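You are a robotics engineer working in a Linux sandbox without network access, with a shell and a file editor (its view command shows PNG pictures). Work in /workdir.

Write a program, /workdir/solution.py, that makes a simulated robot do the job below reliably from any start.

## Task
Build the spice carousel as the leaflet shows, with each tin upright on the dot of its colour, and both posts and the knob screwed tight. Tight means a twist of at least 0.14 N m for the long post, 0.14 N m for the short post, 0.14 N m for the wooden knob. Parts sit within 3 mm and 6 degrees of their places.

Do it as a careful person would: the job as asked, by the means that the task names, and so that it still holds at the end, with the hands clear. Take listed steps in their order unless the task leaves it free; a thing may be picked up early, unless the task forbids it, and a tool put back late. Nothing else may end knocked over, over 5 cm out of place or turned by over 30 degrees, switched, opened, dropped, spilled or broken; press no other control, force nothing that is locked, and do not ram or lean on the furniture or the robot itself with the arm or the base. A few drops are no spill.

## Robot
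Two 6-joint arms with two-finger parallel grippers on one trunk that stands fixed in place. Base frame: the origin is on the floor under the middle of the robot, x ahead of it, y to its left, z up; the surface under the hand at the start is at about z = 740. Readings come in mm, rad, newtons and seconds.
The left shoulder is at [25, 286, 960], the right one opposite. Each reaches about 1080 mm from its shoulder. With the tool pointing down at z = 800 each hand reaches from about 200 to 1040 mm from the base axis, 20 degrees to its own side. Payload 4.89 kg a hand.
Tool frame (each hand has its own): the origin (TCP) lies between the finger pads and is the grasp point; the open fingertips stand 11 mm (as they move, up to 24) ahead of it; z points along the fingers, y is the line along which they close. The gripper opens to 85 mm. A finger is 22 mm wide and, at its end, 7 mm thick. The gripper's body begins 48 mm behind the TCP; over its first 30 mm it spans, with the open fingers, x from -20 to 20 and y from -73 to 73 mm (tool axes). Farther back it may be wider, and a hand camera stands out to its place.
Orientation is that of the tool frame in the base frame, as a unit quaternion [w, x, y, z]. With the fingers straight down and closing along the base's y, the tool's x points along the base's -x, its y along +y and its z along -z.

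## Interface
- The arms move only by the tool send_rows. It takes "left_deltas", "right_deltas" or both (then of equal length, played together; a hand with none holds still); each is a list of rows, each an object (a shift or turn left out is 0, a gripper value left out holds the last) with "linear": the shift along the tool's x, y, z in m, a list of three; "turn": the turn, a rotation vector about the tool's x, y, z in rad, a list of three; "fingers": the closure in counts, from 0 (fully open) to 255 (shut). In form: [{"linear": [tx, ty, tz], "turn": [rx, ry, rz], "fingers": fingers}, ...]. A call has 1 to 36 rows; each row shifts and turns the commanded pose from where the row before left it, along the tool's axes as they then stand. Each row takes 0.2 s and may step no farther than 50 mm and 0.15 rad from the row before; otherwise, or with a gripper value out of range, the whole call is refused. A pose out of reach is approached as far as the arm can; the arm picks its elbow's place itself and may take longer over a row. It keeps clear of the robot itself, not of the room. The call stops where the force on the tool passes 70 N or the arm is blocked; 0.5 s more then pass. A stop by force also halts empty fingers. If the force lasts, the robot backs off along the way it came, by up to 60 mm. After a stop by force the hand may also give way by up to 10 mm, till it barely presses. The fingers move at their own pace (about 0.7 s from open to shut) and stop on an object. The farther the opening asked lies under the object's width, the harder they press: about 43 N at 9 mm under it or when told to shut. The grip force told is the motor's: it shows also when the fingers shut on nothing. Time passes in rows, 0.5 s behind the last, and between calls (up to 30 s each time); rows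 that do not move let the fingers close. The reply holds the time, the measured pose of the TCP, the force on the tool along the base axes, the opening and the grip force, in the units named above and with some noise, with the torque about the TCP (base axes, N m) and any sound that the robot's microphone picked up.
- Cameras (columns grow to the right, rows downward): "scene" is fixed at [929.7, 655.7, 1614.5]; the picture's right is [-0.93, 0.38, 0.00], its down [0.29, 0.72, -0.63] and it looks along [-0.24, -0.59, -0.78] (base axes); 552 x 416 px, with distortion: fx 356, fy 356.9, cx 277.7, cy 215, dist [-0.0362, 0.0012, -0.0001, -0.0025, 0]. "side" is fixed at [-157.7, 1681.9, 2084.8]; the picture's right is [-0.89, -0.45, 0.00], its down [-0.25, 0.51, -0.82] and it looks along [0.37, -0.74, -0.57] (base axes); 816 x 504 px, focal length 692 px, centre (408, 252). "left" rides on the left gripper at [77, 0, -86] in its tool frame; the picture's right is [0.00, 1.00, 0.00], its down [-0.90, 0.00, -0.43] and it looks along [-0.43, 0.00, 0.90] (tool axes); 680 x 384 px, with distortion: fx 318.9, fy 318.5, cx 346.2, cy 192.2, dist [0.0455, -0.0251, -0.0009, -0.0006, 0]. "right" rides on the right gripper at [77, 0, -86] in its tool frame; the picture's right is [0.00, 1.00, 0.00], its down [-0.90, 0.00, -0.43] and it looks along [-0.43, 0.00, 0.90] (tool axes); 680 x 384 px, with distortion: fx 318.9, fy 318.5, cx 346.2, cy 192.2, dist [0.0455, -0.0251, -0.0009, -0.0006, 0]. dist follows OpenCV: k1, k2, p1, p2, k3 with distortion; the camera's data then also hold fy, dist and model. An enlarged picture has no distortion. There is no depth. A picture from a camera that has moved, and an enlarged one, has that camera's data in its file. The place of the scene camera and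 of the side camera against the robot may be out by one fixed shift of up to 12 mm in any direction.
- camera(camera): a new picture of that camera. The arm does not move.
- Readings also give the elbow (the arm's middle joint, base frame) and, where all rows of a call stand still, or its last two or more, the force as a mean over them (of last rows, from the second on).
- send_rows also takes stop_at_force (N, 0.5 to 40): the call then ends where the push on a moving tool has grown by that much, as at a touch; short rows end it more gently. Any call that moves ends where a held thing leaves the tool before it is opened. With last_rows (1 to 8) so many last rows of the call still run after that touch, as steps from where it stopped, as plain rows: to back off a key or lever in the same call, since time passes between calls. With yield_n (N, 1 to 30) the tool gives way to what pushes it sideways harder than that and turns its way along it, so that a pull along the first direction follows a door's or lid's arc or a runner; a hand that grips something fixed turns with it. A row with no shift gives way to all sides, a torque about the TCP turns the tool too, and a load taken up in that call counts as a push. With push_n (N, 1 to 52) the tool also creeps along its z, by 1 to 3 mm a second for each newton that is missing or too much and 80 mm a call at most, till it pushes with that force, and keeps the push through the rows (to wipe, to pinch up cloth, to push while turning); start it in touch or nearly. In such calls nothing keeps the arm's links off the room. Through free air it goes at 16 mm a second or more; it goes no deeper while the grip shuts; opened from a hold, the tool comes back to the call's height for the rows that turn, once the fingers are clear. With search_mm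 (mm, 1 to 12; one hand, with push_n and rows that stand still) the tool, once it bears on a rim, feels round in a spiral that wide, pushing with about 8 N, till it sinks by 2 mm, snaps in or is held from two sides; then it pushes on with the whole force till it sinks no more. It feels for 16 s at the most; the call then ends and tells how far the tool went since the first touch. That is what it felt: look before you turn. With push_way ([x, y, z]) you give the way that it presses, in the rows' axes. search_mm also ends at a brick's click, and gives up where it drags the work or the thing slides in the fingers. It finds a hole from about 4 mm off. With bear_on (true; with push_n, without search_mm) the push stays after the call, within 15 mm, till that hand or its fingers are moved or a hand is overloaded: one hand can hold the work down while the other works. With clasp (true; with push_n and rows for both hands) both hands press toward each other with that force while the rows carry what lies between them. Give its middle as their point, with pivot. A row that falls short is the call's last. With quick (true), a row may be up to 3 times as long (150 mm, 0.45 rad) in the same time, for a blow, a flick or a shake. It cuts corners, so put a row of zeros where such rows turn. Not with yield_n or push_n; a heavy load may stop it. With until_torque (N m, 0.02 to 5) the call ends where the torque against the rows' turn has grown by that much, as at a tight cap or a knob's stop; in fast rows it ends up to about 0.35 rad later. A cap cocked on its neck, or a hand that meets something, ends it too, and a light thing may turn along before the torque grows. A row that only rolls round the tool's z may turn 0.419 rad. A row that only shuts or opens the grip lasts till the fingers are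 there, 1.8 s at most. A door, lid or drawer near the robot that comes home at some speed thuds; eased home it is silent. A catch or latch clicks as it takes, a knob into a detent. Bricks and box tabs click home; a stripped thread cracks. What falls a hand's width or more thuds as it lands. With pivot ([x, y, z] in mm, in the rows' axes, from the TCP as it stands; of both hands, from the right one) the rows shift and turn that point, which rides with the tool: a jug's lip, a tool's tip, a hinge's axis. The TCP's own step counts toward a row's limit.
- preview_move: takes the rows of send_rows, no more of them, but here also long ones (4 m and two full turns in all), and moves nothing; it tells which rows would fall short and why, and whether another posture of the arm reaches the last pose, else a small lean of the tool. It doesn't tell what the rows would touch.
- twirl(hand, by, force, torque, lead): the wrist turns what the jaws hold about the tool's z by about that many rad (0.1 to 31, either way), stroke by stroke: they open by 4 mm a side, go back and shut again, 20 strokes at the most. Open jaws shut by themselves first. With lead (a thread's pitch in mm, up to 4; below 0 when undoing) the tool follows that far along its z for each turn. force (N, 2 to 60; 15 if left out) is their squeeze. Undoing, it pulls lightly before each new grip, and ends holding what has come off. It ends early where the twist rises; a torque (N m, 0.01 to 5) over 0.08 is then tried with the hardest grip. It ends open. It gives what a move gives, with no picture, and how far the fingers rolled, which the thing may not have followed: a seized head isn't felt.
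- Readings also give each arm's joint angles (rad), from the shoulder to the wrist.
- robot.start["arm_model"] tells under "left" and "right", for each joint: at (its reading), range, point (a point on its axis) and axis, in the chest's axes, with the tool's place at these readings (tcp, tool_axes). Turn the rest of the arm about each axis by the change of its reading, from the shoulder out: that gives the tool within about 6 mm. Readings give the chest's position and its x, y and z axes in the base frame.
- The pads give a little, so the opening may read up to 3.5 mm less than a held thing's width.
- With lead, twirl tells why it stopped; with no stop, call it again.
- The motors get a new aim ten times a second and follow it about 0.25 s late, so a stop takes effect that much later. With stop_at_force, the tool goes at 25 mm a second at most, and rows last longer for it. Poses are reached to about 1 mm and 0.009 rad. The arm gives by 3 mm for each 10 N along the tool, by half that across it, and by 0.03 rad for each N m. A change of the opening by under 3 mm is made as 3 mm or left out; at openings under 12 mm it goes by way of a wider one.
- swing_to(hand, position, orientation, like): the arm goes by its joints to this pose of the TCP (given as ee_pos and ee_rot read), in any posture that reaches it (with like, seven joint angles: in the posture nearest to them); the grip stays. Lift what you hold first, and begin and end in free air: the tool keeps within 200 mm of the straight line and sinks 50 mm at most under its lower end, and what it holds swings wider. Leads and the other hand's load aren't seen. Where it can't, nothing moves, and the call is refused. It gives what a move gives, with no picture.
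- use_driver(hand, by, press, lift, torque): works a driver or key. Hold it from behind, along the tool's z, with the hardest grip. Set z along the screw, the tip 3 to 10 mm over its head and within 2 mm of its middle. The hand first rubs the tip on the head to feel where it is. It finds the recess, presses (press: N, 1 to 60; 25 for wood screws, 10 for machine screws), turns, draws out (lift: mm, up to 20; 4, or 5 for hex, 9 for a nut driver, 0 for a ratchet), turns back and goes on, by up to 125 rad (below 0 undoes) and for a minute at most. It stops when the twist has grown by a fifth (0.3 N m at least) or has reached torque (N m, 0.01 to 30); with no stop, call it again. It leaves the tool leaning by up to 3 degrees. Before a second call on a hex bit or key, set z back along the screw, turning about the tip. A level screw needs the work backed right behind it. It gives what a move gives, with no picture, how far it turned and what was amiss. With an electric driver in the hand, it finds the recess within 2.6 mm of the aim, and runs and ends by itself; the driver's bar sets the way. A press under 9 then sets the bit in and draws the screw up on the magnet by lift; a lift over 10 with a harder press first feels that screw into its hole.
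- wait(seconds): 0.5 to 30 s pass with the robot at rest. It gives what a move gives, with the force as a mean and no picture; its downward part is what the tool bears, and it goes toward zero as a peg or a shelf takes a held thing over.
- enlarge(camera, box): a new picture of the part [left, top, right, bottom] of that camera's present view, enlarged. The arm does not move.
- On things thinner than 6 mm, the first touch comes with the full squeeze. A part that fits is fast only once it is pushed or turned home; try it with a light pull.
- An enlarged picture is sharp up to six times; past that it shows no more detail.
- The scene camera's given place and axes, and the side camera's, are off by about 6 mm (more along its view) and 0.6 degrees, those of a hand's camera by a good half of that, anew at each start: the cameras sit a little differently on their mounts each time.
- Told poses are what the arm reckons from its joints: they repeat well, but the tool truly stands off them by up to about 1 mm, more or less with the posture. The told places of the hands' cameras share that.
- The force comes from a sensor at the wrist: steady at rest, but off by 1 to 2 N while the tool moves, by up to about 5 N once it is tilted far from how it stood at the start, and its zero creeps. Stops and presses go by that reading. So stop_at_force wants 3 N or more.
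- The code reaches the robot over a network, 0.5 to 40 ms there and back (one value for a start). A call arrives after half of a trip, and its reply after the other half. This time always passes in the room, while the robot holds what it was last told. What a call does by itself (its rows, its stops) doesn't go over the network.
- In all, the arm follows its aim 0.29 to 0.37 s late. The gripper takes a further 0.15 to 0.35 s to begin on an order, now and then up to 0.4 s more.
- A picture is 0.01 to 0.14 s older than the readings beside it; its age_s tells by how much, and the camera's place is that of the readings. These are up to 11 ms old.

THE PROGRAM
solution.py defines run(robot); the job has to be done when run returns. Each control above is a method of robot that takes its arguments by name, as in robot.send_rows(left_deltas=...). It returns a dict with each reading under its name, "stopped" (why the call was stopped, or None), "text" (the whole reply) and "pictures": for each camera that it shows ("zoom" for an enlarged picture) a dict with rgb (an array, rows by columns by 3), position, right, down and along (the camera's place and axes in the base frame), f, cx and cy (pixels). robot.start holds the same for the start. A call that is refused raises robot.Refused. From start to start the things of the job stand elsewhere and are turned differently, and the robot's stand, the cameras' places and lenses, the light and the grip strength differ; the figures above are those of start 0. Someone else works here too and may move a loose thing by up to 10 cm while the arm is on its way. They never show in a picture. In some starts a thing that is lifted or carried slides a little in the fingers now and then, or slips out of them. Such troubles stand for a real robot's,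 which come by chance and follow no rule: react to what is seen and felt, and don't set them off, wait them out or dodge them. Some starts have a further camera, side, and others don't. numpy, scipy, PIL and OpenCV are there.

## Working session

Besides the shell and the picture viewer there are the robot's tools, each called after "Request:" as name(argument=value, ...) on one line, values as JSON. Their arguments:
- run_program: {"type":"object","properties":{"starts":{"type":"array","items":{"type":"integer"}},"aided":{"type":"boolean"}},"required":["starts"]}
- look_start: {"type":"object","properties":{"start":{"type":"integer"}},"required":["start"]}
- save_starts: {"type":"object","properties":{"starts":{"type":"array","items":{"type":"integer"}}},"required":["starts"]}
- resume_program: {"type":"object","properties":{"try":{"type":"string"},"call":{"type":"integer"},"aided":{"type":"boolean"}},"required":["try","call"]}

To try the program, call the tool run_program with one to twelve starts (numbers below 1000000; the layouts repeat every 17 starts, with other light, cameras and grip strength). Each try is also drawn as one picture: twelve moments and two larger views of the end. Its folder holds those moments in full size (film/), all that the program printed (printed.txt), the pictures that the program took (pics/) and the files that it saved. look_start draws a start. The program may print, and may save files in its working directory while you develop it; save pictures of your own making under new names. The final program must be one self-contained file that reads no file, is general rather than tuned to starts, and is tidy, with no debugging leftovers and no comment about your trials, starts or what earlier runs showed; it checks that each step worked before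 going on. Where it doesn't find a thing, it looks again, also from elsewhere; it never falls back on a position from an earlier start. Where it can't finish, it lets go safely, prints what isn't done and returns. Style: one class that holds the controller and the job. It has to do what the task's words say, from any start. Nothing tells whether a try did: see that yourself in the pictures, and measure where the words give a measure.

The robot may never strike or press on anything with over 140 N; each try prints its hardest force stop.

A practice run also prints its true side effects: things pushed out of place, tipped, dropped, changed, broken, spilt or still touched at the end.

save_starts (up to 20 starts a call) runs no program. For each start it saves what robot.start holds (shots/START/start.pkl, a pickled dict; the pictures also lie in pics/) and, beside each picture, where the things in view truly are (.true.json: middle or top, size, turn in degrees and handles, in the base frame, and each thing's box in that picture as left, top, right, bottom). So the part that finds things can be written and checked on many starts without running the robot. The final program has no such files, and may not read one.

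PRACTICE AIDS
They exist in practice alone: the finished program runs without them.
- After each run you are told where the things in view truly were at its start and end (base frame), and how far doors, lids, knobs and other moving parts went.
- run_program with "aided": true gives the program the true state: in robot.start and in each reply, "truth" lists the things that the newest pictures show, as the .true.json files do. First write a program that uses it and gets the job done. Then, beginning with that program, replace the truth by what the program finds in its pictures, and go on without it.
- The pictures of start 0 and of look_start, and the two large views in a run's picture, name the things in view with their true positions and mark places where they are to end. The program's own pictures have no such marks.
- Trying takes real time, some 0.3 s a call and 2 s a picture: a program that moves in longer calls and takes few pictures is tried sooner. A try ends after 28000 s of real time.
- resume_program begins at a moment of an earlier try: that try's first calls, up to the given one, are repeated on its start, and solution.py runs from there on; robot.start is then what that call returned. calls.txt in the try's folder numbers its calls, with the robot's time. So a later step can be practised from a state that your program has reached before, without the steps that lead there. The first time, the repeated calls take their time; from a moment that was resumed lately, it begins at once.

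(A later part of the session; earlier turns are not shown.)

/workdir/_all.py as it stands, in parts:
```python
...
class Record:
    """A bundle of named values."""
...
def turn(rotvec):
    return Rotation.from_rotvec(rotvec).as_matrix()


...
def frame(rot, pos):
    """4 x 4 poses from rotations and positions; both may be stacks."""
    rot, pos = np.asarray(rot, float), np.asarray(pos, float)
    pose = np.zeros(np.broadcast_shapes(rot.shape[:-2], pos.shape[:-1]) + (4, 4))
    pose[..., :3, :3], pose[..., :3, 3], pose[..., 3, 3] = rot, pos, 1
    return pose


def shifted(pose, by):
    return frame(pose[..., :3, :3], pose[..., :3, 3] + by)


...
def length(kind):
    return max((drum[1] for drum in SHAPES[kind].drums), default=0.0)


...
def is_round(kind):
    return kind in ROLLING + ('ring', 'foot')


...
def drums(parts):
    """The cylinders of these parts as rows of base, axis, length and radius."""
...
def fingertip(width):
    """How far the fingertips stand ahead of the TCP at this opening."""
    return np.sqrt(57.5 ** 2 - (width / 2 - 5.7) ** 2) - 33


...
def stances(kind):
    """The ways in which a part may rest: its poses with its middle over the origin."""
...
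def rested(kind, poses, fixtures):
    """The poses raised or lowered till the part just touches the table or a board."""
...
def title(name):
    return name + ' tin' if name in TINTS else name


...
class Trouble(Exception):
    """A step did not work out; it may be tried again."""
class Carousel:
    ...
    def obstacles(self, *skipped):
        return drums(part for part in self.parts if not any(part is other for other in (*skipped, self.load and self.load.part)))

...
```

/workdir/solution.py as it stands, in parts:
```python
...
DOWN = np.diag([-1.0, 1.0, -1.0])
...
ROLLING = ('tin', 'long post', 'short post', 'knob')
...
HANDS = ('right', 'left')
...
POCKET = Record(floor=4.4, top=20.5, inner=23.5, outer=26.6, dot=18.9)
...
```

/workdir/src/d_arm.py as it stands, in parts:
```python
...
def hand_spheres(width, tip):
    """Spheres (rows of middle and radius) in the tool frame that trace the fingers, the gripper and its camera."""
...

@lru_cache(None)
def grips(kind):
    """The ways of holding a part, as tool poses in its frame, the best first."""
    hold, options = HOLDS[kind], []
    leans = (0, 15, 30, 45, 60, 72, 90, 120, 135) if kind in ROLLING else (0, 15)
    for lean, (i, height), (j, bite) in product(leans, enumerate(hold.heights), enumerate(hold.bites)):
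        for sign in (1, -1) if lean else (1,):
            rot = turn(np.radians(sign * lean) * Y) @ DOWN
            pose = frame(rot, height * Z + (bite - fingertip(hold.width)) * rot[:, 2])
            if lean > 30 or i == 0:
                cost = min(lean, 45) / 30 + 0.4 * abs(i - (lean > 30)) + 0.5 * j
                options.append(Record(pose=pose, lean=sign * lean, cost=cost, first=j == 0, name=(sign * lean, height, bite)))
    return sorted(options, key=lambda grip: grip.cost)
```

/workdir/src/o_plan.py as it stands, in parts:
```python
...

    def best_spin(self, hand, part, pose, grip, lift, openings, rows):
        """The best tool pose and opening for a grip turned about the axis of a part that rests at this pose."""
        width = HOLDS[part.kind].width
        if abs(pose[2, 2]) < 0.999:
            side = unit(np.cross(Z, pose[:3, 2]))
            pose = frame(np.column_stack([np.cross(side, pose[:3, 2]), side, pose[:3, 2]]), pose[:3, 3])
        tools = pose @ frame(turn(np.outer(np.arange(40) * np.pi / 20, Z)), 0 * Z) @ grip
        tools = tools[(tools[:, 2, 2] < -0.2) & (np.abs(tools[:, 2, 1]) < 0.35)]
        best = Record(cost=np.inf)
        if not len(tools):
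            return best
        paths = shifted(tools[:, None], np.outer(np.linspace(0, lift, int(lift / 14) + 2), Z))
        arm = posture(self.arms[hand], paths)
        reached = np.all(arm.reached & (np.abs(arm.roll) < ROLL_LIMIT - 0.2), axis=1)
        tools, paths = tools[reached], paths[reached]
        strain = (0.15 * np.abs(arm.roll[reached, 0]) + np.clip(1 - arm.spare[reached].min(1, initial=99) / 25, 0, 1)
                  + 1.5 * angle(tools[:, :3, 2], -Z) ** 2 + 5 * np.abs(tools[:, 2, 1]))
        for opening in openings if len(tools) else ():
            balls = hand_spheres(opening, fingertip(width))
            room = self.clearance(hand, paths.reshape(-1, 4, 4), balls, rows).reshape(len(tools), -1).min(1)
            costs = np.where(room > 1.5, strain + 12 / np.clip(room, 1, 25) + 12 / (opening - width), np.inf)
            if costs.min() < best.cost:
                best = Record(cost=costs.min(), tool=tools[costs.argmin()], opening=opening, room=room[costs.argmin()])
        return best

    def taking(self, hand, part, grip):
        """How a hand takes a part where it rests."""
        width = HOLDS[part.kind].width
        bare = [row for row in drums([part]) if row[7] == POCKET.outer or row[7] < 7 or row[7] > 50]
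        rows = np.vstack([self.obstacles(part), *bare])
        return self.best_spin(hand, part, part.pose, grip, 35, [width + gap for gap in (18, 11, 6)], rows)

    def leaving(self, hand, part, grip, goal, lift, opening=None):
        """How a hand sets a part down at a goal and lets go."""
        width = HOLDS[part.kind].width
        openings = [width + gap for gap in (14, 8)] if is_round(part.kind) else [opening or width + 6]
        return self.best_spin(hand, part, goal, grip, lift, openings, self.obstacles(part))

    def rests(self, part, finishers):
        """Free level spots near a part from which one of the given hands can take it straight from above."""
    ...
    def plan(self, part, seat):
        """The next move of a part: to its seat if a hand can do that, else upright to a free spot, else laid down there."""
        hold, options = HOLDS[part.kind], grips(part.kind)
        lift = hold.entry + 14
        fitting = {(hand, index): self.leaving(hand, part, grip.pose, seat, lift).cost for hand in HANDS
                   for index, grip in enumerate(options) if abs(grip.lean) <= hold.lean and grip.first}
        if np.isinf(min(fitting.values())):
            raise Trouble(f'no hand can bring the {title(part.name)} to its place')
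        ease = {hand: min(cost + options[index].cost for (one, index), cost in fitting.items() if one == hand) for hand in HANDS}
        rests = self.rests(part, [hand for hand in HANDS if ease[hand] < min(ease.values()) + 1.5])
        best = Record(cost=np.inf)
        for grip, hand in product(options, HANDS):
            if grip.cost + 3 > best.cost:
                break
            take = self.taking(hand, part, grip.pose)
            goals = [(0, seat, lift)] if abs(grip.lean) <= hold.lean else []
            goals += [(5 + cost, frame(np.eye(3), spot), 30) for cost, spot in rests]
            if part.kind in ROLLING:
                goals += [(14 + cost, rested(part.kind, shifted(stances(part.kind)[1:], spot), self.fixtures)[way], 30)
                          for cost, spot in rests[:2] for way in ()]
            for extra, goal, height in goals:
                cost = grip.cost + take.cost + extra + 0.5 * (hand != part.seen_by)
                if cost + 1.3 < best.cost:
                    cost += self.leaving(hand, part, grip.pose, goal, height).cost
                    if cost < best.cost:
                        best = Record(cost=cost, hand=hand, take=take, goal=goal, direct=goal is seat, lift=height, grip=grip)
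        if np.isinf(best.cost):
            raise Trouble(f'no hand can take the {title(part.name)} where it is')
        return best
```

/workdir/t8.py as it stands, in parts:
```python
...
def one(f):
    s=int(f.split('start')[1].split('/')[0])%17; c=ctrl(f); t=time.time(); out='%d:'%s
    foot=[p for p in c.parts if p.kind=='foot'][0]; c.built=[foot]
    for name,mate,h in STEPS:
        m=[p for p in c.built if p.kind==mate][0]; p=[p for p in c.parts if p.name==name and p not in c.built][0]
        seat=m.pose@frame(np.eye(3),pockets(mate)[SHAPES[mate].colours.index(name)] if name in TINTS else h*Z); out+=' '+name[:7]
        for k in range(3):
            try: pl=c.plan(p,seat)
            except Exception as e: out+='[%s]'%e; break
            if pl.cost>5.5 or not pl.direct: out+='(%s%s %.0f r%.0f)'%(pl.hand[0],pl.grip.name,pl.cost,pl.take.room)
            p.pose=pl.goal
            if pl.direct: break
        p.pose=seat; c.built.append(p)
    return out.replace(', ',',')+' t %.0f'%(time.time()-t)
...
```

```bash
cd /workdir; python - <<'E'
s=open('src/d_arm.py').read()
a=s.index('@lru_cache(None)\ndef grips')
s=s[:a]+'''@lru_cache(None)
def grips(kind):
    """The ways of holding a part, as tool poses in its frame, the best first: across its axis, or by its two ends."""
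    hold, options = HOLDS[kind], []
    leans = (0, 15, 30, 45, 60, 72, 90, 120, 135) if kind in ROLLING else (0, 15)
    for lean, (i, height), (j, bite) in product(leans, enumerate(hold.heights), enumerate(hold.bites)):
        for sign in (1, -1) if lean else (1,):
            rot = turn(np.radians(sign * lean) * Y) @ DOWN
            if lean > 30 or i == 0:
                options.append(Record(pose=frame(rot, height * Z + (bite - fingertip(hold.width)) * rot[:, 2]), width=hold.width,
                                      lean=lean, cost=min(lean, 45) / 30 + 0.4 * abs(i - (lean > 30)) + 0.5 * j, name=(sign * lean, height, bite)))
    if kind in ROLLING and length(kind) < 75:
        for side, bite in product((1, -1), (7, 4)):
            rot = np.column_stack([side * Y, side * Z, X])
            options.append(Record(pose=frame(rot, length(kind) / 2 * Z + (bite - fingertip(length(kind))) * X), width=length(kind),
                                  lean=90, cost=5 - bite / 4, name=('ends', bite)))
    return sorted(options, key=lambda grip: grip.cost)


def lying(kind, yaw):
    """The pose of a part that lies with its middle over the origin and its top toward an azimuth."""
    rot = turn(yaw * Z) @ turn((np.pi / 2 - (0.4 if kind == 'knob' else 0)) * Y)
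    return frame(rot, -length(kind) / 2 * rot[:, 2])
'''
open('src/d_arm.py','w').write(s)
s=open('src/o_plan.py').read()
s=s.replace("def best_spin(self, hand, part, pose, grip, lift, openings, rows):","def best_spin(self, hand, pose, grip, lift, gaps, rows):")
s=s.replace("        width = HOLDS[part.kind].width\n","")
s=s.replace("0 * Z) @ grip\n","0 * Z) @ grip.pose\n")
s=s.replace("""        best = Record(cost=np.inf)
        if not len(tools):
            return best
""","")
s=s.replace("""        tools, paths = tools[reached], paths[reached]
        strain = (0.15 * np.abs(arm.roll[reached, 0]) + np.clip(1 - arm.spare[reached].min(1, initial=99) / 25, 0, 1)""","""        tools, paths, best = tools[reached], paths[reached], Record(cost=np.inf)
        if not len(tools):
            return best
        strain = (0.15 * np.abs(arm.roll[reached, 0]) + np.clip(1 - arm.spare[reached].min(1) / 25, 0, 1)""")
s=s.replace("""        for opening in openings if len(tools) else ():
            balls = hand_spheres(opening, fingertip(width))""","""        for opening in np.unique(np.minimum(grip.width + np.array(gaps), 85)):
            balls = hand_spheres(opening, fingertip(grip.width))""")
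s=s.replace("12 / (opening - width)","12 / (opening - grip.width)")
s=s.replace("""        bare = [row for row in drums([part]) if row[7] == POCKET.outer or row[7] < 7 or row[7] > 50]
        rows = np.vstack([self.obstacles(part), *bare])
        return self.best_spin(hand, part, part.pose, grip, 35, [width + gap for gap in (18, 11, 6)], rows)""",
"""        rows = drums([part])
        rows = np.vstack([self.obstacles(part), rows[(rows[:, 7] > 25) | (rows[:, 7] < 7)]])
        return self.best_spin(hand, part.pose, grip, 35, (18, 11, 6), rows)""")
s=s.replace("def leaving(self, hand, part, grip, goal, lift, opening=None):","def leaving(self, hand, part, grip, goal, lift):")
s=s.replace("""        openings = [width + gap for gap in (14, 8)] if is_round(part.kind) else [opening or width + 6]
        return self.best_spin(hand, part, goal, grip, lift, openings, self.obstacles(part))""",
"""        return self.best_spin(hand, goal, grip, lift, (7,) if part.kind == 'small carrier' else (14, 8), self.obstacles(part))""")
s=s.replace("""        fitting = {(hand, index): self.leaving(hand, part, grip.pose, seat, lift).cost for hand in HANDS
                   for index, grip in enumerate(options) if abs(grip.lean) <= hold.lean and grip.first}
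        if np.isinf(min(fitting.values())):
            raise Trouble(f'no hand can bring the {title(part.name)} to its place')
        ease = {hand: min(cost + options[index].cost for (one, index), cost in fitting.items() if one == hand) for hand in HANDS}
""","""        ease = {hand: min(grip.cost + self.leaving(hand, part, grip, seat, lift).cost for grip in options if grip.lean <= hold.lean)
                for hand in HANDS}
        if np.isinf(min(ease.values())):
            raise Trouble(f'no hand can bring the {title(part.name)} to its place')
""")
s=s.replace("grip.pose)\n","grip)\n").replace("part, grip.pose, goal","part, grip, goal").replace("abs(grip.lean)","grip.lean")
s=s.replace("""            if part.kind in ROLLING:
                goals += [(14 + cost, rested(part.kind, shifted(stances(part.kind)[1:], spot), self.fixtures)[way], 30)
                          for cost, spot in rests[:2] for way in ()]
""","""            for (cost, spot), aside in product(rests[:3] if grip.lean > 30 else (), (0, -0.8, 0.8)):
                toward = self.arms[hand].base - spot
                pose = shifted(lying(part.kind, np.arctan2(toward[1], toward[0]) + aside), spot)
                goals.append((14 + cost + abs(aside), rested(part.kind, pose[None], self.fixtures)[0], 30))
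""")
open('src/o_plan.py','w').write(s)
s=open('t8.py').read()
s=s.replace("out+=' '+name[:7]","")
s=s.replace("out+='[%s]'%e","out+=' [%s]'%str(e)[:50]").replace("out+='(%s%s %.0f r%.0f)'%(pl.hand[0]","out+=' %s(%s%s %.0f r%.0f)'%(name[:7],pl.hand[0]").replace("pl.cost>5.5 or not pl.direct","pl.cost>7 or not pl.direct and (pl.grip.lean or pl.cost>10)")
open('t8.py','w').write(s)
E
export OMP_NUM_THREADS=1 OPENBLAS_NUM_THREADS=1; python t8.py runs/009_* runs/010_* | cut -c1-420
```

```text
2: [zero-size array to reduction operation minimum whi] [zero-size array to reduction operation minimum whi] long po(r(-15,72,3) 11 r11) [zero-size array to reduction operation minimum whi] [zero-size array to reduction operation minimum whi] [zero-size array to reduction operation minimum whi] [zero-size array to reduction operation minimum whi] [zero-size array to reduction operation minimum whi] [zero-size array t
4: [zero-size array to reduction operation minimum whi] [zero-size array to reduction operation minimum whi] [zero-size array to reduction operation minimum whi] [zero-size array to reduction operation minimum whi] [zero-size array to reduction operation minimum whi] [zero-size array to reduction operation minimum whi] [zero-size array to reduction operation minimum whi] [zero-size array to reduction operation minimu
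0: [zero-size array to reduction operation minimum whi] [zero-size array to reduction operation minimum whi] [zero-size array to reduction operation minimum whi] [zero-size array to reduction operation minimum whi] [zero-size array to reduction operation minimum whi] [zero-size array to reduction operation minimum whi] [zero-size array to reduction operation minimum whi] [zero-size array to reduction operation minimu
1: [zero-size array to reduction operation minimum whi] [zero-size array to reduction operation minimum whi] [zero-size array to reduction operation minimum whi] [zero-size array to reduction operation minimum whi] [zero-size array to reduction operation minimum whi] [zero-size array to reduction operation minimum whi] [zero-size array to reduction operation minimum whi] [zero-size array to reduction operation minimu
5: [zero-size array to reduction operation minimum whi] [zero-size array to reduction operation minimum whi] [zero-size array to reduction operation minimum whi] [zero-size array to reduction operation minimum whi] [zero-size array to reduction operation minimum whi] [zero-size array to reduction operation minimum whi] [zero-size array to reduction operation minimum whi] [zero-size array to reduction operation minimu
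6: [zero-size array to reduction operation minimum whi] [zero-size array to reduction operation minimum whi] [zero-size array to reduction operation minimum whi] [zero-size array to reduction operation minimum whi] [zero-size array to reduction operation minimum whi] [zero-size array to reduction operation minimum whi] [zero-size array to reduction operation minimum whi] [zero-size array to reduction operation minimu
7: [zero-size array to reduction operation minimum whi] [zero-size array to reduction operation minimum whi] [zero-size array to reduction operation minimum whi] [zero-size array to reduction operation minimum whi] [zero-size array to reduction operation minimum whi] [zero-size array to reduction operation minimum whi] [zero-size array to reduction operation minimum whi] [zero-size array to reduction operation minimu
10: [zero-size array to reduction operation minimum whi] [zero-size array to reduction operation minimum whi] [zero-size array to reduction operation minimum whi] [zero-size array to reduction operation minimum whi] [zero-size array to reduction operation minimum whi] [zero-size array to reduction operation minimum whi] [zero-size array to reduction operation minimum whi] [zero-size array to reduction operation minim
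12: [zero-size array to reduction operation minimum whi] [zero-size array to reduction operation minimum whi] [zero-size array to reduction operation minimum whi] [zero-size array to reduction operation minimum whi] [zero-size array to reduction operation minimum whi] [zero-size array to reduction operation minimum whi] [zero-size array to reduction operation minimum whi] [zero-size array to reduction operation minim
13: [zero-size array to reduction operation minimum whi] [zero-size array to reduction operation minimum whi] [zero-size array to reduction operation minimum whi] [zero-size array to reduction operation minimum whi] [zero-size array to reduction operation minimum whi] [zero-size array to reduction operation minimum whi] [zero-size array to reduction operation minimum whi] [zero-size array to reduction operation minim
14: [zero-size array to reduction operation minimum whi] [zero-size array to reduction operation minimum whi] [zero-size array to reduction operation minimum whi] [zero-size array to reduction operation minimum whi] [zero-size array to reduction operation minimum whi] [zero-size array to reduction operation minimum whi] [zero-size array to reduction operation minimum whi] [zero-size array to reduction operation minim
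15: [zero-size array to reduction operation minimum whi] [zero-size array to reduction operation minimum whi] long po(r(-30,72,8) 11 r15) [zero-size array to reduction operation minimum whi] [zero-size array to reduction operation minimum whi] [zero-size array to reduction operation minimum whi] [zero-size array to reduction operation minimum whi] [zero-size array to reduction operation minimum whi] [zero-size array 
16: [zero-size array to reduction operation minimum whi] [zero-size array to reduction operation minimum whi] [zero-size array to reduction operation minimum whi] [zero-size array to reduction operation minimum whi] [zero-size array to reduction operation minimum whi] [zero-size array to reduction operation minimum whi] [zero-size array to reduction operation minimum whi] [zero-size array to reduction operation minim
```

```bash
cd /workdir && ls && wc -l src/*.py && cat build.py dev.py
```

```text
_all.py
alltruth.txt
build.py
c_detect_old.txt
crops.py
dev.py
devruns
dims.py
dump.py
lib0.py
m1.png
m2.png
mont.py
offs.py
pics
runs
shots
solution.py
src
start0
sv
t1.py
t2.py
t3.py
t4.py
t5.py
t6.py
t7.py
t8.py
  278 src/a_geom.py
  213 src/b_vision.py
  188 src/c_detect.py
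  134 src/d_arm.py
  118 src/m_move.py
  217 src/n_see.py
   81 src/o_plan.py
 1229 total
import glob,sys
# build.py [devfile]  -> solution.py
s=''.join(open(f).read() for f in sorted(glob.glob('/workdir/src/[a-y]_*.py')))
s+=''.join(open(f).read() for f in sys.argv[1:]) if len(sys.argv)>1 else open('/workdir/src/z_run.py').read()
compile(s,'solution.py','exec')
open('/workdir/solution.py','w').write(s)
import json,cv2,numpy as np,glob,os
from PIL import Image
def load_src(files=None):
    g={}
    open('/workdir/_all.py','w').write(''.join(open(f).read() for f in sorted(glob.glob('/workdir/src/[a-y]_*.py'))))
    exec(compile(open('/workdir/_all.py').read(),'/workdir/_all.py','exec'),g)
    return g
G=load_src(); globals().update({k:v for k,v in G.items() if not k.startswith('__')})
np.set_printoptions(precision=2,suppress=True,linewidth=160)
def loadview(f,mount=None,width=85.):
    f=f.replace('.png','')
    d=json.load(open(f+'.json')); d['rgb']=np.array(Image.open(f+'.png').convert('RGB'))
    if 'dist' in d:
        K=np.array([[d['f'],0,d['cx']-.5],[0,d['fy'],d['cy']-.5],[0,0,1]]); K2=K.copy(); K2[1,1]=d['f']
        d['rgb']=cv2.undistort(d['rgb'],K,np.array(d['dist']),None,K2)
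    Rc=np.column_stack([d['right'],d['down'],d['along']])
    s,c=0.431,0.9024
    M=np.column_stack([[0,1,0],[-c,0,-s],[-s,0,c]])
    Rt=Rc@M.T
    return make_view(d,frame(Rt,np.array(d['position'])-Rt@[77.5,0,-85.5]),width,np.zeros(6) if mount is None else mount)
def P(kind,base,axis=(0,0,1),yaw=0,**k):
    return Record(kind=kind,name=kind,pose=frame(swing(Z,unit(np.array(axis,float)))@turn(yaw*Z),base),**k)
def draw(view,parts,others=(),sc=1,col=(0,255,0)):
    im=view.rgb[:,:,::-1].astype(np.uint8).copy()
    if sc!=1: im=cv2.resize(im,None,fx=sc,fy=sc,interpolation=cv2.INTER_CUBIC)
    for p in parts:
        e=edges_of(p,view,others)
        for u in e.pixels: cv2.circle(im,tuple(int(x) for x in ((u+.5)*sc-.5)*8),8,col,-1,cv2.LINE_AA,3)
    return im
def grid(ims,cols,out='/workdir/m1.png'):
    H=max(i.shape[0] for i in ims);W=max(i.shape[1] for i in ims)
    ims=[cv2.copyMakeBorder(i,0,H-i.shape[0],0,W-i.shape[1],0) for i in ims]
    while len(ims)%cols: ims.append(ims[0]*0)
    cv2.imwrite(out,np.vstack([np.hstack(ims[i:i+cols]) for i in range(0,len(ims),cols)]))
def ground(view,uv,z):
    c=camera(view); d=c[:3,:3]@np.append((np.array(uv,float)-view.centre)/view.f,1)
    return c[:3,3]+d*(z-c[2,3])/d[2]
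def plane(view,o,ex,ey,xs,ys):
    pts=np.array(o)+xs[None,:,None]*ex+ys[:,None,None]*ey
    return sample(view.rgb,project(view,pts)[0])[:,:,::-1].astype(np.uint8).copy()
import pickle
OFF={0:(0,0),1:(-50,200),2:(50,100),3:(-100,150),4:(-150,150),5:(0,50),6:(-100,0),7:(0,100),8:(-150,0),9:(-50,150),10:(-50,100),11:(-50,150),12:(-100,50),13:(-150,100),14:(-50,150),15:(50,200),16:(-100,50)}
def unpack(ds,mounts):
    return [make_view(dict(rgb=d['rgb'],right=d['told'][:3,0],down=d['told'][:3,1],along=d['told'][:3,2],position=d['told'][:3,3],f=d['f'],cx=d['centre'][0]+.5,cy=d['centre'][1]+.5),d['tool'],d['width'],mounts[d['hand']]) for d in ds]
def loadsurvey(f):
    d=pickle.load(open(f,'rb')); m={h:np.zeros(6) for h in HANDS}
    return Record(mounts=m,leaf=unpack(d['leaf'],m),views=unpack(d['views'],m),fixtures=[Record(kind=k,pose=p) for k,p in d['fixtures']])
```

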